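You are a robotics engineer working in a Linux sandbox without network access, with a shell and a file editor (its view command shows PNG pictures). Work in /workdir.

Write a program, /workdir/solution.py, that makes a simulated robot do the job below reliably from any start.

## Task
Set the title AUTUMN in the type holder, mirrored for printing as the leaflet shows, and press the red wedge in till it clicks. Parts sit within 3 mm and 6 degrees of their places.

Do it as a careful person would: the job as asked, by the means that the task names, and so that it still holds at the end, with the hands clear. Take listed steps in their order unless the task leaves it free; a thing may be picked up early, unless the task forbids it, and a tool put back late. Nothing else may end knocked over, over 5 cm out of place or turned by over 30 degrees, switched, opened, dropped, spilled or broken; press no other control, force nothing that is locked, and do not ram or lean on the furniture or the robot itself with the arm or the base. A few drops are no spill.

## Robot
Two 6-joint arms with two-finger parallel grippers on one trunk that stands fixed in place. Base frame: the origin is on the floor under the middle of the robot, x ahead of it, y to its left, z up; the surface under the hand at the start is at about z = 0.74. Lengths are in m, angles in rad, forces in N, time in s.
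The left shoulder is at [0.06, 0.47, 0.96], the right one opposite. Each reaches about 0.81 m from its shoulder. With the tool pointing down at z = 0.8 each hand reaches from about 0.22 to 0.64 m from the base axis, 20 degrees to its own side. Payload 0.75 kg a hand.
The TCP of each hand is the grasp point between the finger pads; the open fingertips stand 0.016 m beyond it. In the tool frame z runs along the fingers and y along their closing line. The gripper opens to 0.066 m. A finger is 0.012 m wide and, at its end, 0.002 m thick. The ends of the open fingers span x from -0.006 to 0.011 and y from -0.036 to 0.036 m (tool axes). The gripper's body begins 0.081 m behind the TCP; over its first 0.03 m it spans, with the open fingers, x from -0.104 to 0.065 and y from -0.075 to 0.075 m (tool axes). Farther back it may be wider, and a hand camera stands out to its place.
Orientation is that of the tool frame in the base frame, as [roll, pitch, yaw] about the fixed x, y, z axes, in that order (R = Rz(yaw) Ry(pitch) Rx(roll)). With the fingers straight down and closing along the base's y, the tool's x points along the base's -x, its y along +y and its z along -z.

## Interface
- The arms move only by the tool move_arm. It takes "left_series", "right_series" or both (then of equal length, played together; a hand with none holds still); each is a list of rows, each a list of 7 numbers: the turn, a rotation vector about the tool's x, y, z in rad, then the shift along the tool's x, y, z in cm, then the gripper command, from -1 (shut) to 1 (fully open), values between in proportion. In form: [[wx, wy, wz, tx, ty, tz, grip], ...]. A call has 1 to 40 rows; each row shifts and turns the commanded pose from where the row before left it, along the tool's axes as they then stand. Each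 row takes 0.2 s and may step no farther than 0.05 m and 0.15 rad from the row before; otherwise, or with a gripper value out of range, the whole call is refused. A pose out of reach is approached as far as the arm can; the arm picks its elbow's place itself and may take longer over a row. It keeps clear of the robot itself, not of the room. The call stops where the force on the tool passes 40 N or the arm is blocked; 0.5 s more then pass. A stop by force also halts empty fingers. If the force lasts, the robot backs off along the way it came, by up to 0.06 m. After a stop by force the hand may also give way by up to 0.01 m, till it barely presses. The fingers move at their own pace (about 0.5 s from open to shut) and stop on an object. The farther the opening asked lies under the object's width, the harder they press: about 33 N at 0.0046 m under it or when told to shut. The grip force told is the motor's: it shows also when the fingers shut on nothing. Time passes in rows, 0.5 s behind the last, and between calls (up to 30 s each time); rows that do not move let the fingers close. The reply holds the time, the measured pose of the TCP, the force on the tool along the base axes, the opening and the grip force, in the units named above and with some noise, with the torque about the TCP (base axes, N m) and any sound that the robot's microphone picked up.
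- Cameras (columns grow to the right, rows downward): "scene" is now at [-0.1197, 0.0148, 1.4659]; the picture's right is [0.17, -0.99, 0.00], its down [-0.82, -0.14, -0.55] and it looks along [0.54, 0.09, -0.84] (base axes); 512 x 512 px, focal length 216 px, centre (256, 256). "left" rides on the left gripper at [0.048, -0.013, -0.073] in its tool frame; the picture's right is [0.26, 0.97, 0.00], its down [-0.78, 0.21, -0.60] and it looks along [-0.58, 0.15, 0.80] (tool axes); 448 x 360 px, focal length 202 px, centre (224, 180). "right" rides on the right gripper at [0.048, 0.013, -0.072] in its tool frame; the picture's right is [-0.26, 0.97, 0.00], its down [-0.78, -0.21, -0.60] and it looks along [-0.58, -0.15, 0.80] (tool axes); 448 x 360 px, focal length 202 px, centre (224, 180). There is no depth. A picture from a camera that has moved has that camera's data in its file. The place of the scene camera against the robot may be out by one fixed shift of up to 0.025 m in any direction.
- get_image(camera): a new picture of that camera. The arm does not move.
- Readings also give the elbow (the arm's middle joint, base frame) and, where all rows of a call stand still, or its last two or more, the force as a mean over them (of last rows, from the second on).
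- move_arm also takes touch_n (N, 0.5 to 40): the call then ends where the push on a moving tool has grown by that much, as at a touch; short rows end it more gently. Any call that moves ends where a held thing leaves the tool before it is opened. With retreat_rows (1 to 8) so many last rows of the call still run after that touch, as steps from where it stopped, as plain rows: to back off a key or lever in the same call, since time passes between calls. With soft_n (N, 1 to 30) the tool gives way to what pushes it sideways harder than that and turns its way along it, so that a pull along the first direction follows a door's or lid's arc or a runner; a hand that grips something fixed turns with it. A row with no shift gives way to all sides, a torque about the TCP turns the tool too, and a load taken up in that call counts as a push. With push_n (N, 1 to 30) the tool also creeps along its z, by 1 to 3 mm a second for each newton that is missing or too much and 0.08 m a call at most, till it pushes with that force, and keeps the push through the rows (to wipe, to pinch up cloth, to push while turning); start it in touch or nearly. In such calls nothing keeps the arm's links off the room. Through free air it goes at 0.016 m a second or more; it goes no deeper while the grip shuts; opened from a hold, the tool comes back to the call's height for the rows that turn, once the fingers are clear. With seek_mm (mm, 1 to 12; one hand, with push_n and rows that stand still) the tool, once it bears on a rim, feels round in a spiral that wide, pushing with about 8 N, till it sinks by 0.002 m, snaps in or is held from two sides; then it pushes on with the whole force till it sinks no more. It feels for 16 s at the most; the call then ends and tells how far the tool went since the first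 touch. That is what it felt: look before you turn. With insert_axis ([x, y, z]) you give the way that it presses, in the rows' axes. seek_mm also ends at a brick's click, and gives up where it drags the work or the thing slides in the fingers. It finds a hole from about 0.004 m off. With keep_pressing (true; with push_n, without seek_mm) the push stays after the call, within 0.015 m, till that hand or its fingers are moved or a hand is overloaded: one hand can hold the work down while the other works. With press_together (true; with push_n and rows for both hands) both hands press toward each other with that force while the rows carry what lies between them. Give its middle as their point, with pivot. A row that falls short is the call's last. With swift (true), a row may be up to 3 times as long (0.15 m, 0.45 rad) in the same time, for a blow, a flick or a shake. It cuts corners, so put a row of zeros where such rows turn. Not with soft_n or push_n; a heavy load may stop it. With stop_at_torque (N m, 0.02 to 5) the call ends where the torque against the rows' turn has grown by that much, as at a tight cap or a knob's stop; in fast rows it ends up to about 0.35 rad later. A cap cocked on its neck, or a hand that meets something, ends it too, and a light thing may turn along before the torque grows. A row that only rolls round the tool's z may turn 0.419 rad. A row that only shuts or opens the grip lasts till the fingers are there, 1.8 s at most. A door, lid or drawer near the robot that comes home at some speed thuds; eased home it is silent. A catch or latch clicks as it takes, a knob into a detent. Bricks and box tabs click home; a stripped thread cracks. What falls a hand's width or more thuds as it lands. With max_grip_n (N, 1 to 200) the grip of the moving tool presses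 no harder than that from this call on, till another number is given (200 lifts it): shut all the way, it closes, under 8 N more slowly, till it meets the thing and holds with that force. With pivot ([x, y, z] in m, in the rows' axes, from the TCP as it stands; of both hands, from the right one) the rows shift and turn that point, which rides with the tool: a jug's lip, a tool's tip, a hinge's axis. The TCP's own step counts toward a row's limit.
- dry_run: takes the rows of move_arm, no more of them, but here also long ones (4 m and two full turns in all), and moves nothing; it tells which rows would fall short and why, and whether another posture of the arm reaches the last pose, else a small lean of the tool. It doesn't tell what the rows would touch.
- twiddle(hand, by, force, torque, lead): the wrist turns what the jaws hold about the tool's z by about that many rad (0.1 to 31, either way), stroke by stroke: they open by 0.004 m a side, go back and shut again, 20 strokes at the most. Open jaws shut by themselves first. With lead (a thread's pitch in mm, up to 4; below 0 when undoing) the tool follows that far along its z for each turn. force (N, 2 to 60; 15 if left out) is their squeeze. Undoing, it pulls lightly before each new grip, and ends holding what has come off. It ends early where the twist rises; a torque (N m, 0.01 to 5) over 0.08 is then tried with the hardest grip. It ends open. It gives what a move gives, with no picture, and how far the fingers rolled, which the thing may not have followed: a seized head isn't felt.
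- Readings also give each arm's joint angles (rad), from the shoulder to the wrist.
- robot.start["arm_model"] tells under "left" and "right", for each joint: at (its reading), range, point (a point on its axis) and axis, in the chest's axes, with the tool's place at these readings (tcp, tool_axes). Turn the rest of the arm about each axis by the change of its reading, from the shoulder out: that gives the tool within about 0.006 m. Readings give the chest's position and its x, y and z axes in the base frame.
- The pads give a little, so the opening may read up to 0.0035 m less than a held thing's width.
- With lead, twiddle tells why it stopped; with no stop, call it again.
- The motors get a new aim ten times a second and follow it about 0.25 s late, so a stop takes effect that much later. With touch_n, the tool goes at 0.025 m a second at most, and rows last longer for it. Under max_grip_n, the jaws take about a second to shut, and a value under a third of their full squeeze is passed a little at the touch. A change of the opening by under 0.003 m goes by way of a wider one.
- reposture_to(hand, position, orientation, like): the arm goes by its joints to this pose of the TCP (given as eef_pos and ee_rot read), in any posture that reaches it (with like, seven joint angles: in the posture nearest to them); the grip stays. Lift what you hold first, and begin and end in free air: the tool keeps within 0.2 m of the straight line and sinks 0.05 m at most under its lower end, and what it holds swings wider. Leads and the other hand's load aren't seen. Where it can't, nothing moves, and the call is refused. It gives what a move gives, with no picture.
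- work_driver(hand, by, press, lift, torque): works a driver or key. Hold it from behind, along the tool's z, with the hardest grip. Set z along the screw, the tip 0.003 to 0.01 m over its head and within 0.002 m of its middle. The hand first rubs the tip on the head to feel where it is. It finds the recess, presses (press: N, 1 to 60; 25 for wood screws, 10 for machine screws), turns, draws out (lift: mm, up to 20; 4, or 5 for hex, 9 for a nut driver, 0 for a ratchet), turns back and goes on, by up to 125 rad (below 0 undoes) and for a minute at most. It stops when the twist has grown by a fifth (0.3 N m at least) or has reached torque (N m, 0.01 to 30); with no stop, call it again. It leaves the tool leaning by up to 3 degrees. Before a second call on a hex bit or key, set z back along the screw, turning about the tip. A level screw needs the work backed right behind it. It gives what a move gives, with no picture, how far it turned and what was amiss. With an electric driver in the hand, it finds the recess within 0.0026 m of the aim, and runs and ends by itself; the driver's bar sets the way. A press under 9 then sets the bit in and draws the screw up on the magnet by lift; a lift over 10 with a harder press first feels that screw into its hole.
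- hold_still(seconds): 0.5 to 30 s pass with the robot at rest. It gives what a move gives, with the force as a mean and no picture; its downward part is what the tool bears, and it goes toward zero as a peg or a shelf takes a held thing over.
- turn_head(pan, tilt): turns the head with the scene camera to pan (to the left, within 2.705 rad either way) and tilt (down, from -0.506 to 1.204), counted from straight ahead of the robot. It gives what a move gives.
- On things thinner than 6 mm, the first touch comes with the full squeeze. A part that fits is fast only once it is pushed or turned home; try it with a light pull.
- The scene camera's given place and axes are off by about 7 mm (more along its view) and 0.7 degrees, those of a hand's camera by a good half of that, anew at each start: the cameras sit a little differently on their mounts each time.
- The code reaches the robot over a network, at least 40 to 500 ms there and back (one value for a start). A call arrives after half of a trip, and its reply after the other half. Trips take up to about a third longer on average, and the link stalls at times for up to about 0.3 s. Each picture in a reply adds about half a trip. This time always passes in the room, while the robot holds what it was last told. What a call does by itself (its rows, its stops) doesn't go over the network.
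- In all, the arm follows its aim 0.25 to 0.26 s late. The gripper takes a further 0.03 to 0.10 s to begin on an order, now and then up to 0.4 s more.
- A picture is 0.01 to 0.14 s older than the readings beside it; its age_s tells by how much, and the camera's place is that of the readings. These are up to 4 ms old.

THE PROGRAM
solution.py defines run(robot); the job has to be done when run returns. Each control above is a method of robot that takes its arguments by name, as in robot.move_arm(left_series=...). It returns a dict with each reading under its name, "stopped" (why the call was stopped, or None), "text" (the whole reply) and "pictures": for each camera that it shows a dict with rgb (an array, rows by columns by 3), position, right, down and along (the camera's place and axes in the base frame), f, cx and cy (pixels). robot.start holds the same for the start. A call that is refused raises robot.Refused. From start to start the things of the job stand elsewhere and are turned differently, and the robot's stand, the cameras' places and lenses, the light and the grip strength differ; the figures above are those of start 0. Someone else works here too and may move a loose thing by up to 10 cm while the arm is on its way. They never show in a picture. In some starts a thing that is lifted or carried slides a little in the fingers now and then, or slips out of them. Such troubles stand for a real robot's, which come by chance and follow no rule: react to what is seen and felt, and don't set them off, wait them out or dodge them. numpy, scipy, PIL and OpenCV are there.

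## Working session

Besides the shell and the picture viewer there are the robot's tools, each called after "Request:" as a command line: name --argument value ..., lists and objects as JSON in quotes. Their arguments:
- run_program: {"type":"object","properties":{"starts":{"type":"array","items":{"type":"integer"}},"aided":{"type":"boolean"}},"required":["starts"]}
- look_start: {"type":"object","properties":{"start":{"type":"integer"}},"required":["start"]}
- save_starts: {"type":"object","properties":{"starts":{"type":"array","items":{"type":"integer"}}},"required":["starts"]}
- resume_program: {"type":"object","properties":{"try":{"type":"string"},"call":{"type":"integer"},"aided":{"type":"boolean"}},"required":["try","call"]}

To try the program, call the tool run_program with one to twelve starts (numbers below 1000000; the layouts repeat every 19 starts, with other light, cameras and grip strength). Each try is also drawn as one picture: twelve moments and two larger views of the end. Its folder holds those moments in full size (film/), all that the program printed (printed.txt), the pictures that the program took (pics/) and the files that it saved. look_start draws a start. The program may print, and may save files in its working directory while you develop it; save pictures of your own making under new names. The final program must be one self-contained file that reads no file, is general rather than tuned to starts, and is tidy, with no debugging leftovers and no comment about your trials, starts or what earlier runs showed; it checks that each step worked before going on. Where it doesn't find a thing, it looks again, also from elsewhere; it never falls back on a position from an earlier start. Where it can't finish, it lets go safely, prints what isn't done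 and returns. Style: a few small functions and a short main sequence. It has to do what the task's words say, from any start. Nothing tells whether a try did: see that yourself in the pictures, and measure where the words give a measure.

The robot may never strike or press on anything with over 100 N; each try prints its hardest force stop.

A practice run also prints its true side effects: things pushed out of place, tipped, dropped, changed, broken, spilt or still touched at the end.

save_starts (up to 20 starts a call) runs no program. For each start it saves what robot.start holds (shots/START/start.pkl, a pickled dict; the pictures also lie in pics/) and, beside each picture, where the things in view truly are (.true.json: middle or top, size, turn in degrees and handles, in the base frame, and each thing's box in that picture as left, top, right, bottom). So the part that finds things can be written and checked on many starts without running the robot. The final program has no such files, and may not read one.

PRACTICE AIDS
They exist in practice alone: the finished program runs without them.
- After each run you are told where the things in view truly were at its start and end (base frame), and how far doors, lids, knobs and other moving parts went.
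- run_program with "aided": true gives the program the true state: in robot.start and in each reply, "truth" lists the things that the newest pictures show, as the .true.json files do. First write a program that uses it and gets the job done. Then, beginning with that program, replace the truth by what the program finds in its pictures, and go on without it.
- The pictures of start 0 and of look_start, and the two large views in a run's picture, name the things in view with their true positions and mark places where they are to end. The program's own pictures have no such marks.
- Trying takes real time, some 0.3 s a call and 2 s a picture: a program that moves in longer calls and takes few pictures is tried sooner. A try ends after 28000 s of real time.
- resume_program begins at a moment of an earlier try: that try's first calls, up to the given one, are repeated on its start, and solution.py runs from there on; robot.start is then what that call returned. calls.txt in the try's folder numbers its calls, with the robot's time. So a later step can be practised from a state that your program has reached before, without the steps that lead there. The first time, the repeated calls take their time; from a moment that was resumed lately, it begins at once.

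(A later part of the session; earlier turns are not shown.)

View /workdir/pics/a.png

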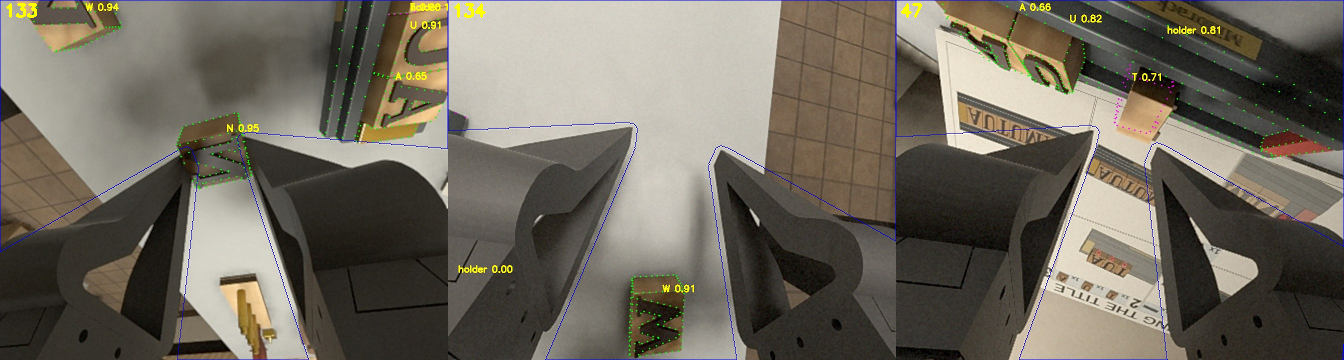

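```bash
cd /workdir; ls; wc -l src/p*.py; cat dev/build.sh; cat src/p1*.py src/p2*.py
```

```text
__pycache__
dev
pics
runs
shots
solution.py
src
src_bak1
src_bak2
src_bak3
start0
   90 src/p1_geometry.py
   98 src/p2_shapes.py
  219 src/p3_vision.py
   87 src/p4_belief.py
  138 src/p5_arm.py
  263 src/p6_world.py
   98 src/p7_room.py
  139 src/p8_moves.py
  374 src/p9_work.py
 1506 total
#!/bin/bash
# build.sh [extra main] : development build; build.sh final : the final file
cd /workdir
if [ "$1" = final ]; then cat src/p*.py > solution.py; else cat src/p*.py $1 dev/debug.py > solution.py; fi
python -m py_compile solution.py && wc -l solution.py
"""Sets the title AUTUMN, mirrored, in the type holder and presses the wedge in till it clicks.

The hand cameras measure every thing by its edges, and one Kalman filter keeps the things' poses
together with the errors of the arms' readings. Poses are 4 x 4 matrices, in metres and radians.
"""
import contextlib
import copy
import itertools
from collections import namedtuple

import cv2
import numpy as np
from numpy.linalg import inv, norm
from scipy.spatial.transform import Rotation

MM, DEG = 1e-3, np.pi / 180
TABLE = 0.74
TITLE = "AUTUMN"


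# ---------------------------------------------------------------- geometry

def pose(shift=(0, 0, 0), turn=(0, 0, 0)):
    T = np.eye(4)
    T[:3, :3], T[:3, 3] = cv2.Rodrigues(np.array(turn, float))[0], shift
    return T


def roll(angle):
    return pose(turn=(angle, 0, 0))


def pitch(angle):
    return pose(turn=(0, angle, 0))


def yaw(angle):
    return pose(turn=(0, 0, angle))


def gap(A, B):
    """Shift and turn that lead from pose A to pose B, in A's axes."""
    D = inv(A) @ B
    return np.r_[D[:3, 3], cv2.Rodrigues(D[:3, :3])[0].ravel()]


def apply(T, points):
    return np.asarray(points) @ T[:3, :3].T + T[:3, 3]


def grid(*axes):
    return np.stack(np.meshgrid(*axes, indexing="ij"), -1).reshape(-1, len(axes)).astype(float)


def spread(mm, deg):
    """Standard deviations of a pose, from millimetres and degrees."""
    return np.r_[np.ones(3) * mm * MM, np.ones(3) * deg * DEG]


FACES = [np.eye(4), roll(np.pi / 2), pitch(np.pi / 2), roll(-np.pi / 2), pitch(-np.pi / 2)]    # upright, and on each side
QUARTER_TURNS = [pose(turn=turn) for turn in Rotation.create_group("O").as_rotvec()]


# ---------------------------------------------------------------- the arms' kinematics

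SIGN = {"left": -1, "right": 1}
UPPER_ARM, FOREARM, HAND, CRANK = 0.30594, 0.3, 0.1998, 0.1974


def shoulder(side):
    return np.array([0.06, -0.47 * SIGN[side], 0.96])


def forward(side, q):
    s = SIGN[side]
    elbow = pose(shoulder(side), (0, 0, s * q[0])) @ pitch(q[1] + CRANK) @ pose((0, 0, UPPER_ARM), (0, q[2] - CRANK, 0))
    return elbow @ pose((0, 0, FOREARM), (0, 0, s * q[3])) @ pitch(q[4]) @ pose((0, 0, HAND), (0, 0, s * q[5]))


def inverse(side, T):
    """Joint angles for a tool pose; the elbow comes out straight where the pose is too far."""
    s, wrist = SIGN[side], T[:3, 3] - HAND * T[:3, 2] - shoulder(side)
    bend = np.arccos(np.clip((wrist @ wrist - UPPER_ARM ** 2 - FOREARM ** 2) / (2 * UPPER_ARM * FOREARM), -1, 1))
    swing = np.arctan2(wrist[1], wrist[0])
    lift = np.arccos(wrist[2] / norm(wrist)) - np.arctan2(FOREARM * np.sin(bend), UPPER_ARM + FOREARM * np.cos(bend))
    W = (yaw(swing) @ pitch(lift + bend)).T @ T
    return np.array([s * swing, lift - CRANK, bend + CRANK, s * np.arctan2(W[1, 2], W[0, 2]),
                     np.arccos(np.clip(W[2, 2], -1, 1)), s * np.arctan2(W[2, 1], -W[2, 0])])


# ---------------------------------------------------------------- shapes (given in mm)

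WIDTH = dict(A=25, U=23, T=21, M=31, N=27, W=35, V=19, wedge=14)
DEPTH, BODY, TYPE_HIGH, WEDGE_HIGH = 30, 21, 23, 19.5
LEDGE, FLOOR, RAIL_TOP, RAIL_IN, RAIL_OUT, STOP, END = 14, 15, 23.3, 15.9, 23.1, 83.7, 97
WEDGE_PROFILE = [-4.4, 0, 4.4, 0, 7, 6, 7, WEDGE_HIGH, -7, WEDGE_HIGH, -7, 6]
GLYPHS = dict(
    A=[[-2, 12.6, 1.8, 12.6, 9.6, -10.5, 11.4, -10.7, 11.4, -12.5, 4.6, -12.5, 4.6, -10.7, 6.9, -10.3, 5, -4.2, -2.2, -4.2,
        -3.9, -10.3, -1.4, -10.7, -1.4, -12.5, -10.6, -12.5, -10.6, -10.7, -8.7, -10.2], [1.3, 7.2, -1.2, -1.9, 4.1, -1.9]],
    U=[[-10, 12.5, -3, 12.5, -3, 10.6, -5.2, 10.2, -5.2, -5, -3.8, -8, -1, -9.2, 2, -8, 3.3, -5, 3.3, 10.2, 0.6, 10.6, 0.6, 12.5,
        10.3, 12.5, 10.3, 10.6, 8.4, 10.2, 8.4, -5, 6.5, -9.7, 3.5, -11.9, 0, -12.5, -3.5, -11.7, -6, -9.3, -7.5, -5, -7.5, 10.2, -10, 10.6]],
    T=[[-9.2, 12.5, 9.2, 12.5, 9.2, 5.2, 7.4, 5.2, 6.6, 9.7, 2.4, 9.7, 2.4, -10.1, 5.3, -10.6, 5.3, -12.5, -5.3, -12.5, -5.3, -10.6,
        -2.4, -10.1, -2.4, 9.7, -6.6, 9.7, -7.4, 5.2, -9.2, 5.2]],
    M=[[-14.2, 12.5, -6, 12.5, 0.2, -2.5, 5.7, 12.5, 14, 12.5, 14, 10.6, 11.2, 10, 11.2, -10, 14, -10.6, 14, -12.5, 6, -12.5, 6, -10.6,
        8.8, -10, 8.8, 6, 2, -12.5, 0.3, -12.5, -6.4, 5.8, -6.4, -10, -3.5, -10.6, -3.5, -12.5, -14.2, -12.5, -14.2, -10.6, -11.7, -10,
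        -11.7, 10, -14.2, 10.6]],
    N=[[-12, 12.5, -3.5, 12.5, -3.5, 10.6, -6.3, 10, -6.3, -1.7, 4.5, 12.5, 12.2, 12.5, 12.2, 10.6, 9.1, 10, 9.1, -10, 12.2, -10.6,
        12.2, -12.5, 3.7, -12.5, 3.7, -10.6, 6.4, -10, 6.3, 6.2, -6.3, -12.5, -8.9, -12.5, -8.9, 10, -12, 10.6]],
    W=[[-16.1, 12.5, -8.4, 12.5, -8.4, 10.6, -11.2, 10, -7.9, -2, -2.9, 10.4, -0.6, 10.4, 4.7, -2, 8.8, 10, 6.2, 10.6, 6.2, 12.5,
        16.1, 12.5, 16.1, 10.6, 14.2, 10, 7.2, -12.5, 4.8, -12.5, -0.4, 1.8, -5.4, -12.5, -7.8, -12.5, -14, 10, -16.1, 10.6]],
    V=[[-8, 12.5, -3.4, 12.5, -3.4, 10.6, -4.5, 10, -1.2, -3, 2.5, 10, 1.2, 10.6, 1.2, 12.5, 8, 12.5, 8, 10.6, 6.8, 10, 0.9, -12.5,
        -0.9, -12.5, -6.7, 10, -8, 10.6]])

# Mixes of red, green and blue that are greater inside an outline than outside; GREY: either way.
WARM, RED, INK, DARK, GREY = (0.7, 0, -0.7), (0.4, -0.8, 0.4), (-0.7, 0, 0.7), (-0.08, -0.08, -0.08), (0, 0, 0)

# edges: per short piece its two ends, the normals of its two faces and its tint. solids: boxes that hide things.
Shape = namedtuple("Shape", "edges solids corners glyph")


def edge(a, b, normal, other_normal, tint, length=4):
    ends = np.linspace(a, b, int(np.ceil(norm(np.subtract(b, a)) / length)) + 1) * MM
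    return [(p, q, normal, other_normal, tint) for p, q in zip(ends, ends[1:])]


def prism(outline, low, high, tint, length=4):
    """Edge pieces of an upright prism whose outline runs clockwise."""
    points, pieces = np.reshape(outline, (-1, 2)).astype(float), []
    normals = [np.array([a[1] - b[1], b[0] - a[0], 0]) / norm(b - a) for a, b in zip(points, np.roll(points, -1, 0))]
    for i, (a, b) in enumerate(zip(points, np.roll(points, -1, 0))):
        if norm(b - a) > 2:
            pieces += edge([*a, high], [*b, high], normals[i], (0, 0, 1), tint, length)
            pieces += edge([*a, low], [*b, low], normals[i], (0, 0, -1), tint, length)
        if high - low > 5:
            pieces += edge([*a, low], [*a, high], normals[i], normals[i - 1], tint, length)
    return pieces


def box(x, y, z, tint, length=4):
    return prism([x[0], y[0], x[0], y[1], x[1], y[1], x[1], y[0]], *z, tint, length)


def block_shape(letter):
    body = ((-WIDTH[letter] / 2, WIDTH[letter] / 2), (-DEPTH / 2, DEPTH / 2), (0, BODY))
    edges = box(*body, WARM) + [piece for line in GLYPHS[letter] for piece in prism(line, BODY, TYPE_HIGH, INK)]
    glyph = [[np.c_[np.reshape(line, (-1, 2)), np.full(len(line) // 2, z)] * MM for line in GLYPHS[letter]] for z in (BODY, TYPE_HIGH)]
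    return Shape(np.array(edges), np.array([body]) * MM, grid(*body) * MM, glyph)


def wedge_shape():
    profile = np.reshape(WEDGE_PROFILE, (-1, 2))[::-1]
    edges = np.array(prism(profile, -14.5, 14.5, RED))
    edges[:, :4] = apply(roll(np.pi / 2), edges[:, :4])
    corners = np.array([(x, y, z) for x, z in profile for y in (-14.5, 14.5)])
    solids = [((-7, 7), (-14.5, 14.5), (6, WEDGE_HIGH)), ((-4.4, 4.4), (-14.5, 14.5), (0, 6))]
    return Shape(edges, np.array(solids) * MM, corners * MM, [])


def holder_shape():
    """A base, two rails, the brass stop and the red end."""
    parts = [((-END, END), (-29.6, 29.6), (0, LEDGE), GREY),
             ((-END, END), (RAIL_IN, RAIL_OUT), (LEDGE, RAIL_TOP), GREY), ((-END, END), (-RAIL_OUT, -RAIL_IN), (LEDGE, RAIL_TOP), GREY),
             ((STOP, END), (-RAIL_IN, RAIL_IN), (LEDGE, 26), WARM), ((-END, -STOP), (-RAIL_IN, RAIL_IN), (LEDGE, 22.4), RED)]
    edges = np.array([piece for part in parts for piece in box(*part, 8 if part[3] is GREY else 4)])
    off_table = edges[:, :2, 2].max(1) > 0
    return Shape(edges[off_table], np.array([part[:3] for part in parts]) * MM, grid((-END, END), (-30, 30), (0, 27)) * MM, [])


FINGER_BACK, FINGER_FRONT = ((-2.9, 0.1, 15), (-18.9, 4.5, -30)), ((7, 3.2, 15), (12.7, 14.3, -12))


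def finger_points(points, opening, sign):
    """Points of one finger, given outward from its pad, in the tool's frame (mm)."""
    return (np.array(points, float) + (0, opening / MM / 2, 0)) * (1, sign, 1)


def fingers_shape(opening):
    """The lines where the fingers stand out against the table, as the hand's camera sees them."""
    edges = []
    for s in (-1, 1):
        for line, outward in ((FINGER_BACK, (0, -s, 0)), (FINGER_FRONT, (0, 0.3 * s, 1)), (((-1.4, 0, 16), (5.5, 0, 16)), (0, -s, 1))):
            edges += edge(*finger_points(line, opening, s), outward, (0, 0, 0), DARK)
    return Shape(np.array(edges), [], None, [])


SHAPES = {**{letter: block_shape(letter) for letter in GLYPHS}, "wedge": wedge_shape(), "holder": holder_shape()}
```

```bash
cd /workdir; cat src/p3*.py src/p4*.py
```

```text
# ---------------------------------------------------------------- measuring in one picture

Fit = namedtuple("Fit", "pose rows misses matched count")
WINDOW, PLAY = 48, 8


class View:
    """A hand camera's picture, balanced to grey, with its colour classes. Poses here are in the camera's frame."""

    def __init__(self, picture):
        rgb = picture["rgb"].astype(np.float32)
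        pixels = rgb.reshape(-1, 3)[::7] + 1
        pale = pixels[np.ptp(pixels, axis=1) < 0.25 * pixels.max(1)]
        pale = pale[pale.sum(1) >= 0.6 * np.percentile(pale.sum(1), 95)]
        self.rgb = rgb / np.median(pale / pale.mean(1, keepdims=True), axis=0) * (160 / np.median(pale))
        self.rgb = self.rgb.astype(np.float32)
        self.focal, self.centre = picture["f"], np.array([picture["cx"], picture["cy"]]) - 0.5
        r, g, b = cv2.GaussianBlur(self.rgb, (0, 0), 0.6).transpose(2, 0, 1)
        self.warmth, self.redness = (r - b) / (r + 15), (r - 2 * g + b) / (r + 15)
        self.free, self.lit = np.ones(rgb.shape[:2], np.uint8), cv2.dilate(r, np.ones((5, 5))) > 30
        relief = cv2.morphologyEx(g, cv2.MORPH_GRADIENT, np.ones((3, 3)))
        self.plain = (self.warmth < 0.16) & (g > 75) & (relief < 16)

    @property
    def bare(self):
        """The pixels that show an even, pale surface."""
        return self.plain * self.free

    def project(self, points):
        return points[..., :2] / np.maximum(points[..., 2:], 0.01) * self.focal + self.centre

    def sample(self, image, pixels):
        """Values of an image at these pixels, zero outside it."""
        u, v = np.round(pixels).astype(int).T
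        inside = (u > 2) & (v > 2) & (u < image.shape[1] - 3) & (v < image.shape[0] - 3)
        return image[v * inside, u * inside] * inside

    def cover(self, points, margin):
        """Rules out the pixels behind the hull of these points."""
        hull = cv2.convexHull(np.round(self.project(points)).astype(np.int32))
        cv2.fillConvexPoly(self.free, hull, 0)
        cv2.polylines(self.free, [hull], True, 0, 2 * margin + 1)


def hidden(points, blockers):
    """Which points lie behind one of the (shape, pose) pairs."""
    behind = np.zeros(len(points), bool)
    for shape, T in blockers:
        eye, local = inv(T)[:3, 3], apply(inv(T), points)
        for solid in shape.solids:
            passes = (solid + (0.1 * MM, -0.1 * MM) - local[..., None]) / (eye - local + 1e-12)[..., None]
            behind |= np.maximum(passes.min(2).max(1), 0) < np.minimum(passes.max(2).min(1), 1)
    return behind


def visible_edges(view, shape, T, blockers, masked):
    """The edge pieces that should show, and whether each lies on an outline or is a crease."""
    edges = shape.edges
    middle = edges[:, :2].mean(1)
    front = np.einsum("nfk,nk->nf", edges[:, 2:4], inv(T)[:3, 3] - middle) > 0
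    outline = (front[:, 0] != front[:, 1]) | ~edges[:, 3].any(1)
    keep = outline | (front.all(1) & (edges[:, 4, 0] >= 0))
    ends = apply(T, edges[:, :2])
    pixels = view.project(ends)
    keep &= (ends[..., 2].min(1) > 0.025) & (norm(pixels[:, 0] - pixels[:, 1], axis=1) > 1.2)
    keep &= view.sample(view.free if masked else view.lit, pixels.mean(1)) > 0
    keep[keep] = ~hidden(ends[keep].reshape(-1, 3), blockers + [(shape, T)]).reshape(-1, 2).any(1)
    return edges[keep], outline[keep]


def find_edges(view, edges, outline, T, radius):
    """Looks across each piece for its step in colour: gives normals, the steps' places along them, and weights."""
    ends = view.project(apply(T, edges[:, :2]))
    along, middle = ends[:, 1] - ends[:, 0], ends.mean(1)
    normal = along[:, ::-1] * (1, -1) / norm(along, axis=1, keepdims=True)
    outside = view.project(apply(T, edges[:, :2].mean(1) + MM * edges[:, 2:4].sum(1))) - middle
    normal *= np.where((outside * normal).sum(1, keepdims=True) < 0, -1, 1)
    offsets = np.arange(-2 * radius - 3, 2 * radius + 4) / 2
    xy = middle[:, None, None] + normal[:, None, None] * offsets[:, None, None] + along[:, None, None] * np.linspace(-0.35, 0.35, 4)[:, None]
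    strip = cv2.remap(view.rgb, xy.reshape(len(edges), -1, 2).astype(np.float32), None, cv2.INTER_CUBIC, borderMode=cv2.BORDER_REPLICATE)
    profile = strip.reshape(len(edges), len(offsets), -1, 3).mean(2)
    fall = profile[:, :-2] - profile[:, 2:]
    signed = outline & edges[:, 4].any(1)
    contrast, coloured = np.abs(fall.mean(2)), edges[:, 4].sum(1, keepdims=True) > -0.1
    step = np.where(signed[:, None], np.einsum("nok,nk->no", fall, edges[:, 4]) + 0.3 * contrast * coloured, contrast)
    before, here, after = step[:, :-2], step[:, 1:-1], step[:, 2:]
    merit = np.minimum(here, 25) * (here >= before) * (here > after) * np.exp(-(offsets[2:-2] / radius) ** 2)
    best = np.arange(len(edges)), merit.argmax(1)
    offset = offsets[2:-2][best[1]] + 0.25 * (before - after)[best] / np.minimum((before - 2 * here + after)[best], -1e-6)
    weight = np.minimum(here[best] / 12, 1) * (merit[best] > 2) * np.where(outline | ~edges[:, 4].any(1), 1, 0.4)
    return normal, (middle * normal).sum(1) + np.where(weight > 0, offset, 0), weight


def fit_edges(view, shape, guess, doubt, blockers, radii, masked=True):
    """Moves a shape from a guess (with that covariance) onto its edges in the picture."""
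    T, stiffness = guess, inv(doubt)
    edges, outline = visible_edges(view, shape, T, blockers, masked)
    for n, radius in enumerate(radii):
        if n == len(radii) - 2:
            edges, outline = visible_edges(view, shape, T, blockers, masked)
        if len(edges) < 8:
            return Fit(guess, None, None, 0, 0)
        normal, place, weight = find_edges(view, edges, outline, T, radius)
        middle = edges[:, :2].mean(1)
        for scale in (radius / 2, radius / 3, radius / 4):
            points = apply(T, middle)
            miss = place - (view.project(points) * normal).sum(1)
            pull = np.c_[normal, -(normal * points[:, :2]).sum(1) / points[:, 2]] * view.focal / points[:, 2:] @ T[:3, :3]
            trust = weight / np.sqrt(1 + (miss / scale) ** 2) / (0.3 + scale)
            rows, misses = np.c_[pull, np.cross(middle, pull)] * trust[:, None], miss * trust
            change = np.linalg.solve(rows.T @ rows + stiffness, rows.T @ misses - stiffness @ gap(guess, T))
            T = T @ pose(change[:3], change[3:])
    Q, R = np.linalg.qr(rows)
    # Edges along a direction say nothing of a slip that way, so the share that is matched is the worse of x's and y's.
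    sharp = outline | ~edges[:, 4].any(1)
    say = (pull[:, :2] ** 2 / (np.square(pull).sum(1, keepdims=True) + 1e-9) + 0.02) * sharp[:, None]
    matched = ((weight > 0) & (np.abs(miss) < 0.9)) @ say / (say.sum(0) + 1e-9)
    return Fit(T, R, Q.T @ (misses - rows @ change), matched.min(), sharp.sum())


def best_fit(view, shape, guess, doubt, blockers, masked=True):
    """Fits from the guess and, unless that is plainly right, from beside it: parallel edges can mislead."""
    doubt = doubt + np.diag(spread(0.7, 0.5) ** 2)
    best = fit_edges(view, shape, guess, doubt, blockers, (5, 4, 3, 2, 2), masked)
    for axis in (1, 0) if masked else (2, 0, 1):
        sigma, way = np.sqrt(doubt[axis, axis]), np.eye(3)[axis]
        if best.count >= 10 and (best.matched < 0.8 or sigma > 1.2 * MM):
            starts = [best.pose @ pose(way * (gap(best.pose, guess)[axis] + k * max(1.1 * sigma, 2 * MM))) for k in (-2, -1, 1, 2)]
            fits = [best] + [fit_edges(view, shape, start, doubt, blockers, (5, 4, 3, 2, 2), masked) for start in starts]
            best = max(fits, key=lambda fit: fit.matched - 0.01 * gap(guess, fit.pose) @ inv(doubt) @ gap(guess, fit.pose))
    return best


def tint_of(view, kind):
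    return view.redness if kind == "wedge" else view.warmth * (view.redness < 0.3)


def evidence(tint, faintest=0.4):
    """From +1 where a pixel has a part's tint to -1 where it hasn't, measured against the strongest tint nearby."""
    return np.clip((tint / np.maximum(cv2.dilate(tint, np.ones((7, 7))), faintest) - 0.5) * 4, -1, 1)


def sketch(shape, T, to_window):
    """For each pixel of a small window, its shares of the part's sides, its top and its letter."""
    def pixels(points):
        return np.round((to_window(apply(T, points)) * 3 + 1) * 16).astype(np.int32)

    canvas = np.zeros((3 * WINDOW, 3 * WINDOW, 3), np.uint8)
    cv2.fillConvexPoly(canvas, cv2.convexHull(pixels(shape.corners)), (255, 0, 0), shift=4)
    cv2.fillConvexPoly(canvas, cv2.convexHull(pixels(shape.corners[shape.corners[:, 2] > 0.015])), (0, 255, 0), shift=4)
    for layer in shape.glyph:
        cv2.fillPoly(canvas, [pixels(line) for line in layer], (0, 0, 255), shift=4)
    return cv2.resize(canvas, (WINDOW, WINDOW), interpolation=cv2.INTER_AREA).astype(np.float32) / 255


def match_sketches(view, guesses, usable):
    """Slides each (kind, pose) guess over one spot of the picture: gives (gain, kind, pose), the best first."""
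    kind, T = guesses[0]
    centre = apply(T, SHAPES[kind].corners.mean(0))
    zoom = WINDOW / 0.054 * centre[2] ** 2 / view.focal / norm(centre)
    corner = view.project(centre) * zoom - WINDOW / 2
    shift = np.float32([[zoom, 0, PLAY - corner[0]], [0, zoom, PLAY - corner[1]]])
    tint, red, weight = (cv2.warpAffine(image.astype(np.float32), shift, (WINDOW + 2 * PLAY,) * 2)
                         for image in (tint_of(view, kind), view.rgb[..., 0], usable))
    colour = evidence(tint, 0.3)
    light = np.clip((red / np.percentile(np.r_[red[colour * weight > 0], 1], 85) - 0.7) / 0.15, -1, 1)
    ink = -light * np.where(light < 0, 1, np.maximum(colour, 0.3))
    seen = np.dstack([colour, np.minimum(colour, light), ink]).astype(np.float32) * weight[..., None]
    found = []
    for kind, T in guesses:
        drawn = sketch(SHAPES[kind], T, lambda points: view.project(points) * zoom - corner)
        _, gain, _, best = cv2.minMaxLoc(cv2.matchTemplate(seen, drawn, cv2.TM_CCORR))
        found.append((gain, kind, pose(np.r_[np.subtract(best, PLAY) / zoom * centre[2] / view.focal, 0]) @ T))
    return sorted(found, key=lambda entry: -entry[0])


def read_off(view, guesses, usable, blockers):
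    """Picks, of many (kind, pose) guesses for one spot, the one that both colours and edges bear out. Gives its kind and fit."""
    rough = [(kind, fit_edges(view, SHAPES[kind], T, np.diag(spread(3, (2, 2, 5)) ** 2), blockers, (3, 2, 2)))
             for _, kind, T in match_sketches(view, guesses, usable)[:5]]
    enough = max(fit.matched for _, fit in rough) - 0.1
    _, kind, T = match_sketches(view, [(kind, fit.pose) for kind, fit in rough if fit.matched >= enough], usable)[0]
    return kind, fit_edges(view, SHAPES[kind], T, np.diag(spread(3, 2) ** 2), blockers, (2, 2, 2))


def fit_in_all(sights, shape, T):
    """Fits a part at about this pose in each (view, camera, blockers). Gives the mean score, and the pose from the best fit."""
    fits = [(fit_edges(view, shape, inv(camera) @ T, np.diag(spread(4, 5 if sights[1:] else 10) ** 2), blockers, (5, 3, 2, 2)), camera)
            for view, camera, blockers in sights]
    fit, camera = max(fits, key=lambda entry: entry[0].matched * (entry[0].count > 20))
    return np.mean([fit.count * (fit.matched - 0.6) for fit, _ in fits]), camera @ fit.pose


def best_in_all(sights, shape, guesses, count):
    return sorted((fit_in_all(sights, shape, T) for T in guesses), key=lambda entry: -entry[0])[:count]


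def any_way(shape, point):
    """Poses of a part's box about a point: on each face, flat or tilted."""
    tilts = [np.eye(4)] + [turn(angle * DEG) for turn in (roll, pitch) for angle in (-22, 22)]
    return [pose(point) @ yaw(angle * DEG) @ tilt @ face @ pose(-shape.corners.mean(0))
            for angle in range(0, 180, 15) for tilt in tilts for face in FACES[:3]]


def which_way_up(sights, shape, guesses):
    """The best of these poses and of their quarter turns, with its score."""
    middle = pose(shape.corners.mean(0))
    for count in (2, 1):
        guesses = [T @ middle @ turn @ inv(middle) for _, T in best_in_all(sights, shape, guesses, count) for turn in QUARTER_TURNS]
    return best_in_all(sights, shape, guesses, 1)[0]


def blobs(mask, smallest=25):
    """Middles and areas of the patches of a mask."""
    mask = cv2.morphologyEx(mask.astype(np.uint8), cv2.MORPH_CLOSE, np.ones((3, 3)))
    _, _, stats, middles = cv2.connectedComponentsWithStats(mask)
    return [(middle, area) for middle, area in zip(middles[1:], stats[1:, 4]) if area >= smallest]


# ---------------------------------------------------------------- what is known

class Belief:
    """A Kalman filter over small errors; each user owns some of its columns."""

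    def __init__(self):
        self.x, self.P = np.zeros(0), np.zeros((0, 0))

    def add(self, sigma):
        cols = np.arange(len(sigma)) + len(self.x)
        self.x, self.P = np.pad(self.x, (0, len(sigma))), np.pad(self.P, (0, len(sigma)))
        self.blur(cols, sigma)
        return cols

    def blur(self, cols, sigma, keep=1.0):
        """Keeps that share of these errors and adds new doubt to them."""
        self.x[cols] *= keep
        self.P[cols] *= keep
        self.P[:, cols] *= keep
        self.P[cols, cols] += np.square(sigma)

    def expect(self, predict, cols):
        """A predicted pose, its slope in the errors, and its covariance."""
        T, slope = predict(), np.zeros((6, len(self.x)))
        for col in cols:
            self.x[col] += 1e-3
            slope[:, col] = gap(T, predict()) / 1e-3
            self.x[col] -= 1e-3
        return T, slope, slope @ self.P @ slope.T

    def absorb(self, predict, cols, fit, sigma, gate=30):
        """Takes in a fitted pose, unless it is too far from the predicted one."""
        T, slope, doubt = self.expect(predict, cols)
        surprise = fit.rows @ gap(T, fit.pose) + fit.misses
        weight = inv(fit.rows @ (doubt + np.diag(sigma ** 2)) @ fit.rows.T + np.eye(6))
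        if surprise @ weight @ surprise > gate:
            return False
        link = self.P @ (fit.rows @ slope).T
        self.x += link @ weight @ surprise
        self.P -= link @ weight @ link.T
        self.P = (self.P + self.P.T) / 2
        return True


ON_TABLE = spread((100, 100, 0.1), (0.1, 0.1, 30))


class Thing:
    """The holder or a part. It rides with its parent: an arm, the holder, or nothing."""

    def __init__(self, belief, kind, T):
        self.belief, self.kind, self.own = belief, kind, belief.add(np.zeros(6))
        self.clarity, self.seen, self.presses = 0, False, 0
        self.grip, self.steady, self.taken_from = None, False, None
        self.put(T, ON_TABLE)

    @property
    def shape(self):
        return SHAPES[self.kind]

    @property
    def cols(self):
        return np.r_[self.own, self.parent.cols] if self.parent else self.own

    def put(self, T, sigma, parent=None):
        self.base, self.parent = T, parent
        self.belief.blur(self.own, sigma, keep=0)

    def local(self):
        error = self.belief.x[self.own]
        T = pose(turn=error[3:]) @ self.base
        T[:3, 3] = self.base[:3, 3] + error[:3]
        return T

    def pose(self):
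        return self.parent.pose() @ self.local() if self.parent else self.local()

    def solids(self):
        """The corners of each of its boxes, the letter included."""
        letter = (TYPE_HIGH - BODY) * MM * bool(self.shape.glyph)
        return [apply(self.pose(), grid(x, y, z + (0, letter))) for x, y, z in self.shape.solids]

    def is_stray(self):
        """Whether it lies otherwise than upright on the table."""
        return self.pose()[2, 2] < 0.98 or self.pose()[2, 3] > TABLE + 0.005
```

```bash
cd /workdir; cat src/p5*.py src/p6*.py
```

```text
# ---------------------------------------------------------------- an arm

class Setback(Exception):
    """A step didn't work: look again and begin it anew."""


WOBBLE = spread(0.7, 0.3)
ARM_ERRORS = np.r_[np.array([0.8, 0.6, 0.7, 2.8, 2.3, 2.3]) * DEG, spread(4, 0.1), spread(1.3, 0.3), WOBBLE]    # joints, base, tool
BACKLASH = np.array([4, 24, 7, 3, 3, 3]) / 1000
JOINT_RANGE = np.array([(-1.2, 2.4), (-1.5, 1.19), (0.35, 2.9), (-2.95, 2.95), (0.3, 2.1), (-2.95, 2.95)])


def camera_mount(side):
    s = SIGN[side]
    T = pose((0.0483, 0.013 * s, -0.0724))
    T[:3, :3] = Rotation.from_matrix([[-0.2558 * s, -0.776, -0.5767], [0.9667, -0.2053 * s, -0.1526 * s], [0, -0.5965, 0.8026]]).as_matrix()
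    return T


class Arm:
    """q holds the motors' angles and aim their command. A joint sticks while aim - q lies within its backlash round sag."""

    def __init__(self, robot, side, belief, sounds):
        self.robot, self.side, self.belief, self.sounds = robot, side, belief, sounds
        self.cols = belief.add(ARM_ERRORS)
        self.mount_cols = belief.add(spread((2.5, 2.5, 7), 0.4))
        self.nominal_mount, self.q, self.grip, self.parked, self.tried = camera_mount(side), None, 1.0, False, []
        self.read(robot.start)
        self.begin_anew()

    def begin_anew(self):
        """Takes the command to be where the arm stands, as it is at the start and after a stop."""
        self.aim, self.sag = self.q.copy(), np.zeros(6)

    def read(self, reply):
        """Takes the motors' angles, the opening, the force and the sounds from a reply."""
        T = pose(reply[self.side + "_eef_pos"], Rotation.from_euler("xyz", reply[self.side + "_ee_rot"]).as_rotvec())
        self.stand(inverse(self.side, T))
        self.opening, self.force = reply[self.side + "_grip_width"], np.array(reply[self.side + "_wrist_force"])
        self.sounds += [line for line in reply.get("text", "").split("\n") if "heard" in line]

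    def stand(self, q):
        """Takes on new angles. The farther they are from the old, the less the passing errors stay the same."""
        if self.q is not None:
            keep = np.exp(-norm(q - self.q) / 0.7)
            self.belief.blur(self.cols[-6:], WOBBLE * np.sqrt(1 - keep ** 2) + spread(0.05, 0.02), keep)
        self.q = q

    def pose(self, q=None):
        """Where the tool truly is at these motor angles."""
        e = self.belief.x[self.cols]
        tool = forward(self.side, (self.q if q is None else q) + e[:6])
        return pose(e[6:9], e[9:12]) @ tool @ pose(e[12:15] + e[18:21], e[15:18] + e[21:24])

    def angles(self, T):
        """The motor angles that truly bring the tool to a pose."""
        e = self.belief.x[self.cols]
        return inverse(self.side, inv(pose(e[6:9], e[9:12])) @ T @ inv(pose(e[12:15] + e[18:21], e[15:18] + e[21:24]))) - e[:6]

    def reserve(self, T):
        """How far the joints stay from their limits at a pose; below zero it is out of reach."""
        q = self.angles(T)
        return min((q - JOINT_RANGE[:, 0]).min(), (JOINT_RANGE[:, 1] - q).min())

    def mount(self):
        e = self.belief.x[self.mount_cols]
        return self.nominal_mount @ pose(e[:3], e[3:])

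    def camera(self, q=None):
        return self.pose(q) @ self.mount()

    def send(self, aims, pace=0.03):
        """Leads the command through these joint angles, at most `pace` metres a row, and eases into the last."""
        rows, T = [], forward(self.side, self.aim)
        for aim in aims:
            if aim is not aims[-1] and np.abs(aim - self.aim).max() < 0.004:
                continue
            count = max(norm(gap(T, forward(self.side, aim))[:3]) / pace, np.abs(aim - self.aim).sum() / 0.14)
            shares = np.linspace(0, 1, int(count) + 2)[1:]
            if aim is aims[-1] and count > 0.3:
                shares = np.r_[shares[:-1], 1 - shares[0] * np.array([0.4, 0.1, 0])]
            for share in shares:
                change = gap(T, forward(self.side, self.aim + share * (aim - self.aim)))
                rows.append([*change[3:].tolist(), *(100 * change[:3]).tolist(), self.grip])
                T = T @ pose(change[:3], change[3:])
            self.aim = aim
        rows = rows or [[0] * 6 + [self.grip]]
        for first in range(0, len(rows), 40):
            try:
                reply = self.robot.move_arm(**{self.side + "_series": rows[first:first + 40]})
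            except self.robot.Refused as refusal:
                raise Setback(f"a move was refused: {refusal}")
            self.read(reply)
            if reply["stopped"] or "out of reach" in reply["text"]:
                self.begin_anew()
                raise Setback(f"the {self.side} arm was stopped: {reply['stopped'] or 'out of reach'}")

    def take_up(self, aim, q, change):
        """How far the command must go before the joints begin on a change."""
        way = np.sign(change) * (np.abs(change) > 1e-4)
        return way * np.maximum(BACKLASH / 2 - way * (aim - q - self.sag), 0)

    def follow(self, path, pace=0.03):
        """Moves through these motor angles, taking up each joint's backlash as it turns round."""
        aims, stretch = [self.aim], np.zeros(6)
        for start, end in zip([self.q] + path, path):
            aims.append(aims[-1] + self.take_up(aims[-1], start, end - start))
            aims.append(aims[-1] + end - start)
            stretch = np.where(stretch * (end - start) < 0, 0, stretch) + end - start
        self.send(aims, pace)
        slid = np.sign(stretch) * (stretch + self.q - path[-1]) > 0.006
        self.sag = np.where(slid, self.aim - self.q - np.sign(stretch) * BACKLASH / 2, self.sag)

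    def settle(self, target, point, tolerance, tries=6, force=12):
        """Creeps up on a pose of a point that rides with the tool, by the joints that promise most, unless it presses down too hard."""
        for _ in range(tries):
            T = self.pose() @ point
            miss = gap(T, target) / tolerance
            if np.abs(miss).max() < 1 or self.force[2] > force and target[2, 3] < T[2, 3]:
                return
            slope = np.array([gap(T, self.pose(self.q + step) @ point) / tolerance for step in np.eye(6) * 1e-3]).T / 1e-3
            choices = []
            for joints in list(itertools.product((0, 1), repeat=6))[1:]:
                change = np.linalg.lstsq(slope * joints, miss, rcond=None)[0] * joints
                doubt = 0.08 * np.abs(self.take_up(self.aim, self.q, change)) + 0.03 * np.abs(change) + 0.001
                choices.append((np.square(slope @ change - miss).sum() + np.square(slope * joints * doubt).sum() / 2, change))
            self.follow([self.q + min(choices, key=lambda choice: choice[0])[1]], pace=0.008)

    def relax(self, sag):
        """Stops pressing: brings the command back to where it lay with the hand in free air."""
        self.sag = sag
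        self.send([self.q + sag], pace=0.008)

    def set_opening(self, opening):
        self.grip = float(np.clip(opening / 0.033 - 1, -1, 1))
        self.send([])


# ---------------------------------------------------------------- the things on the table

FINGER_HULL = [*FINGER_BACK, *FINGER_FRONT, (-3, 0, 16), (7, 0, 16), (-31, 8, -65), (16, 18, -26), (6, 70, -34), (-31, 70, -65)]
GOOD_MATCH, CLEAR = 0.6, 1400
PAD, IN_HAND = np.array([0.002, 0, 0.011]), spread((1.5, 0.45, 1.5), (1, 5, 1))


def clarity(view, T):
    """Pixels per metre on a level face at this pose, up to what is enough for reading it."""
    return min(view.focal * np.sqrt(abs(T[:3, 2] @ T[:3, 3]) / max(T[2, 3], 0.03) ** 3), CLEAR)


def on_table(T):
    return pose((T[0, 3], T[1, 3], TABLE)) @ yaw(np.arctan2(T[1, 0], T[0, 0]))


def hold(arm, part, T):
    """Takes a part as held at this pose in the tool's frame, but squared up between the pads."""
    axis = T[:3, np.abs(T[1, :3]).argmax()]
    middle = apply(T, (0, 0, 0.015))
    part.put(pose(middle * (1, 0, 1), np.cross(axis * np.sign(axis[1]), (0, 1, 0))) @ pose(-middle) @ T, IN_HAND, arm)


class World:
    def __init__(self, robot):
        self.belief, self.table, self.sounds = Belief(), Table(), []
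        self.arms = [Arm(robot, side, self.belief, self.sounds) for side in SIGN]
        self.robot, self.active, self.holder, self.parts = robot, None, None, []
        self.row_checked, self.setbacks, self.last_place = True, 0, None

    def things(self):
        return self.parts + [self.holder] * (self.holder is not None)

    def held(self, arm=None):
        return [part for part in self.parts if part.parent in ([arm] if arm else self.arms)]

    def lying(self):
        return [thing for thing in self.things() if thing.parent not in self.arms]

    def loose(self, kind=None):
        return [part for part in self.parts if not part.parent and kind in (None, part.kind)]

    def row(self):
        """The parts that are set in the holder, from the brass stop on."""
        return sorted((part for part in self.parts if part.parent is self.holder is not None), key=lambda part: -part.local()[0, 3])

    def heights(self, but=None):
        return self.table.heights([thing for thing in self.lying() if thing is not but])

    def forget(self):
        """Drops what was learnt of the arms and the table, in case it was wrong. The row and what is held stay known."""
        self.table, self.parts = Table(), [part for part in self.parts if part.parent]
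        for arm in self.arms:
            self.belief.blur(arm.cols, ARM_ERRORS, keep=0)
        if self.holder:
            self.holder.put(self.holder.pose(), ON_TABLE)
        for thing in self.things():
            thing.seen = False

    def anchor(self):
        """Counts all places from the holder's, so that the table's maps stay true while the arms' errors are learnt."""
        change = np.eye(len(self.belief.x))
        for axis in (0, 1):
            places = [thing.own[axis] for thing in self.things() if not thing.parent] + [arm.cols[6 + axis] for arm in self.arms]
            change[places, self.holder.own[axis]] -= 1
        self.belief.P = change @ self.belief.P @ change.T

    def latched(self):
        """Whether the wedge was heard to click in, and hasn't been heard to come loose since."""
        heard = " ".join(self.sounds)
        return heard.rfind("snap") > heard.rfind("pop")

    def photo(self, arm):
        return View(self.robot.get_image(camera=arm.side)["pictures"][arm.side])

    def mask_fingers(self, view, arm):
        self.measure_fingers(view, arm)
        for s in (-1, 1):
            view.cover(apply(inv(arm.mount()), finger_points(FINGER_HULL, arm.opening, s) * MM), 3)

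    def level(self, view, arm):
        """Learns how a camera truly stands over the table from the near blocks, which are hard to mistake."""
        for part in self.loose():
            self.follow(view, arm, part)
        self.find_parts(view, arm, list(GLYPHS), 0.45)

    def study(self, view, arm):
        """Brings all things and the table's map up to date with a picture. Parts come first: they are harder to mistake."""
        for part in self.held(arm):
            if not self.follow(view, arm, part):
                self.find_in_hand(view, arm, part)
        missed = [part for part in self.lying() if part is not self.holder and not self.follow(view, arm, part)]
        if self.holder and self.follow(view, arm, self.holder) or self.find_holder(view, arm):
            for part in missed:
                self.follow(view, arm, part)
        self.find_parts(view, arm, list(GLYPHS))
        self.find_parts(view, arm, ["wedge"])
        self.parts = [part for part in self.parts if part.parent or part.seen or not self.is_gone(view, arm, part)]
        known = view.free - self.unexplained(view, arm, [thing for thing in self.lying() if thing.seen])
        self.table.add(view, arm.camera(), self.lying(), known)

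    def look(self, arm):
        view = self.photo(arm)
        self.mask_fingers(view, arm)
        self.study(view, arm)
        return view

    def observation(self, arm, thing):
        """How a thing's pose in the arm's camera follows from the errors, and from which."""
        return lambda: inv(arm.camera()) @ thing.pose(), np.unique(np.r_[arm.cols, arm.mount_cols, thing.cols])

    def blockers(self, arm, but=None, held=False):
        return [(thing.shape, inv(arm.camera()) @ thing.pose()) for thing in (self.held(arm) if held else self.things()) if thing is not but]

    def absorb(self, arm, thing, fit):
        far = norm(fit.pose[:3, 3])
        return self.belief.absorb(*self.observation(arm, thing), fit, spread(0.1 + 2 * far, 0.15 if thing is self.holder else 0.7))

    def measure_fingers(self, view, arm):
        """Finds how the camera sits against the empty fingers."""
        observation = lambda: inv(arm.mount()), arm.mount_cols
        guess, _, doubt = self.belief.expect(*observation)
        unsure = np.sqrt(np.trace(doubt[:3, :3]))
        if unsure > 0.3 * MM and not self.held(arm):
            shifts = grid((0, -4, 4), (0, -4, 4), (0, -8, 8))[:27 if unsure > 3 * MM else 1] * MM
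            shape, doubt = fingers_shape(arm.opening), doubt + np.diag(spread(0.3, 0.1) ** 2)
            fit = max((fit_edges(view, shape, pose(shift) @ guess, doubt, [], (14, 10, 6, 3, 2, 2)) for shift in shifts), key=lambda fit: fit.matched)
            if fit.matched > GOOD_MATCH:
                self.belief.absorb(*observation, fit, spread(0.25, 0.1))

    def expected(self, arm, thing):
        """A thing's pose in the arm's camera with its covariance, and whether that is sure enough to look for it there."""
        guess, _, doubt = self.belief.expect(*self.observation(arm, thing))
        return guess, doubt, np.trace(doubt[:3, :3]) < (10 * MM) ** 2

    def follow(self, view, arm, thing):
        """Measures a known thing near where it is expected."""
        thing.seen = False
        if view.sample(np.ones_like(view.free), view.project(apply(inv(arm.camera()) @ thing.pose(), thing.shape.corners))).any():
            guess, doubt, sure = self.expected(arm, thing)
            if sure:
                fit = best_fit(view, thing.shape, guess, doubt, self.blockers(arm, thing), thing.parent is not arm)
                thing.seen = fit.matched > GOOD_MATCH and fit.count > (12 if thing.parent else 20) and self.absorb(arm, thing, fit)
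        return thing.seen

    def find_in_hand(self, view, arm, part):
        """Looks for a held part that has slid or turned between the pads."""
        starts = [pose(PAD + (x * MM, 0, z * MM), (0, turn * DEG, 0)) @ pose(-PAD) @ part.local()
                  for x, z, turn in grid((-5, 0, 5), (-4, 0, 4, 8), range(-45, 46, 15))]
        doubt = np.diag(spread(3, (1, 8, 1)) ** 2)
        fit = max((fit_edges(view, part.shape, inv(arm.mount()) @ T, doubt, [], (5, 4, 3, 2, 2), False) for T in starts), key=lambda fit: fit.matched)
        if fit.matched > GOOD_MATCH and fit.count > 10:
            hold(arm, part, arm.mount() @ fit.pose)
            part.seen = self.absorb(arm, part, fit)

    def on_level(self, view, arm, pixel, height):
        """The point at that height over the table that a pixel shows; None if that is no place for work."""
        camera = arm.camera()
        ray = camera[:3, :3] @ np.r_[(pixel - view.centre) / view.focal, 1]
        point = camera[:3, 3] + ray * (TABLE + height - camera[2, 3]) / ray[2]
        within = 0.15 < point[0] < 0.7 and abs(point[1]) < 0.5 and at(self.table.leaflet, point) == 0
        return point if within and ray[2] < -0.5 * norm(ray) else None

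    def holder_guesses(self, view, arm):
        """Poses of the holder that suit a red and a brass patch at its length from each other, or else one such patch."""
        ends = [[point for middle, _ in blobs(mask * view.free) if (point := self.on_level(view, arm, middle, 0.021)) is not None]
                for mask in (view.redness > 0.35, (view.redness < -0.07) & (view.warmth > 0.4))]
        length = (STOP + END) * MM
        for red, brass in itertools.product(*ends):
            if abs(norm(brass - red) - length) < 0.025:
                yield pose((red + brass) / 2 - (0, 0, 0.021)) @ yaw(np.arctan2(*(brass - red)[1::-1]))
        for x, points in zip((-length / 2, length / 2), ends if self.holder else ()):
            for shift in (point - apply(self.holder.pose(), (x, 0, 0.021)) for point in points):
                if norm(shift) < 0.04:
                    yield pose(shift) @ self.holder.pose()

    def find_holder(self, view, arm):
        for guess in self.holder_guesses(view, arm):
            inside = [(part.shape, inv(arm.camera()) @ guess @ part.local()) for part in self.row()]
            fit = best_fit(view, SHAPES["holder"], inv(arm.camera()) @ guess, np.diag(spread((4, 4, 1.5), (0.6, 0.6, 2)) ** 2), inside + self.blockers(arm, held=True))
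            if fit.matched > 0.7 and fit.count > 60:
                known, self.holder = self.holder, self.holder or Thing(self.belief, "holder", guess)
                self.holder.seen = known and self.absorb(arm, known, fit) or self.place(arm, self.holder, fit)
                return self.holder.seen
        return False

    def place(self, arm, thing, fit):
        """Takes a thing as lying on the table where a fit shows it."""
        thing.put(on_table(arm.camera() @ fit.pose), ON_TABLE)
        return self.absorb(arm, thing, fit)

    def unexplained(self, view, arm, things, points=()):
        """The free pixels that none of these things, and none of these sets of points, covers."""
        free, view.free = view.free, view.free.copy()
        for thing in things:
            view.cover(apply(inv(arm.camera()) @ thing.pose(), thing.shape.corners), 2 if thing.seen or self.expected(arm, thing)[2] else 25)
        for corners in points:
            view.cover(apply(inv(arm.camera()), corners), 2)
        usable, view.free = view.free, free
        return usable

    def patches(self, view, arm, kind, usable):
        """The patches of a part's colour and about its size: their middles in the picture and over the table."""
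        for middle, area in blobs((evidence(tint_of(view, kind)) > 0) * usable):
            point = self.on_level(view, arm, middle, 0.014)
            if point is not None:
                depth = apply(inv(arm.camera()), point)
                if 200 < area * depth[2] ** 3 / norm(depth) / (MM * view.focal) ** 2 < 2400:
                    yield middle, point

    def find_parts(self, view, arm, kinds, farthest=0.7):
        """Reads the patches of these parts' colour that no known thing accounts for."""
        known = [thing for thing in self.things() if thing.parent or thing is self.holder
                 or thing.seen and thing.clarity > 0.75 * clarity(view, inv(arm.camera()) @ thing.pose())]
        usable = self.unexplained(view, arm, known)
        for _, point in self.patches(view, arm, kinds[0], usable):
            if point[0] < farthest:
                self.read_part(view, arm, kinds, np.r_[point[:2], TABLE], usable)

    def sight(self, view, arm):
        return view, arm.camera(), self.blockers(arm)

    def stray_guesses(self, view, arm, kind, place):
        """Poses in which a part that has fallen near a place would suit a patch that nothing accounts for, the best first."""
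        heights, guesses = Table().heights(self.lying()), []
        for middle, point in self.patches(view, arm, kind, self.unexplained(view, arm, self.parts, self.holder.solids()[-2:])):
            point = self.on_level(view, arm, middle, 0.012 + min(at(heights, point), 0.023))
            if point is not None and norm(point[:2] - place[:2]) < 0.1:
                guesses += any_way(SHAPES[kind], point)
        return [T for score, T in best_in_all([self.sight(view, arm)], SHAPES[kind], guesses, 4) if score > 4]

    def read_part(self, view, arm, kinds, point, usable):
        """Finds which part lies at a point, and how. A reading from a clearer view isn't overruled."""
        to_camera = inv(arm.camera())
        clear = clarity(view, to_camera @ pose(point))
        old = next((part for part in self.loose() if part.kind in kinds and norm(part.pose()[:2, 3] - point[:2]) < 0.024), None)
        if old and clear < 0.8 * old.clarity:
            kinds = [old.kind]
        guesses = [(kind, to_camera @ pose(point) @ yaw(angle * DEG)) for kind in kinds for angle in range(0, 360, 12)]
        blockers = [(thing.shape, to_camera @ thing.pose()) for thing in self.things() if thing.seen and thing is not old]
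        kind, fit = read_off(view, guesses, usable, blockers)
        if fit.matched < 0.7 or view.sample(view.free, view.project(apply(fit.pose, SHAPES[kind].corners))).mean() < 0.8:
            return
        for part in self.loose(kind):
            if kind == "wedge" and abs(gap(to_camera @ part.pose(), fit.pose)[5]) > np.pi / 2:
                part.base = part.base @ yaw(np.pi)
            if (part is old or not part.seen) and self.absorb(arm, part, fit):
                part.seen, part.clarity = True, max(clear, part.clarity)
                return
        part = old or Thing(self.belief, kind, np.eye(4))
        part.kind, part.clarity, part.seen = kind, clear, self.place(arm, part, fit)
        if part.seen and not old:
            self.parts.append(part)

    def is_gone(self, view, arm, part):
        """Whether the place of a part is in plain view and shows nothing of its colour."""
        points = apply(inv(arm.camera()) @ part.pose(), (part.shape.corners * 3 + part.shape.corners.mean(0)) / 4)
        pixels = view.project(points)
        in_view = (view.sample(view.free, pixels) > 0) & ~hidden(points, self.blockers(arm, part))
        tinted = view.sample(evidence(tint_of(view, part.kind)), pixels) > 0
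        return in_view.all() and points[:, 2].max() < 0.3 and tinted.mean() < 0.2 and self.expected(arm, part)[2]
```

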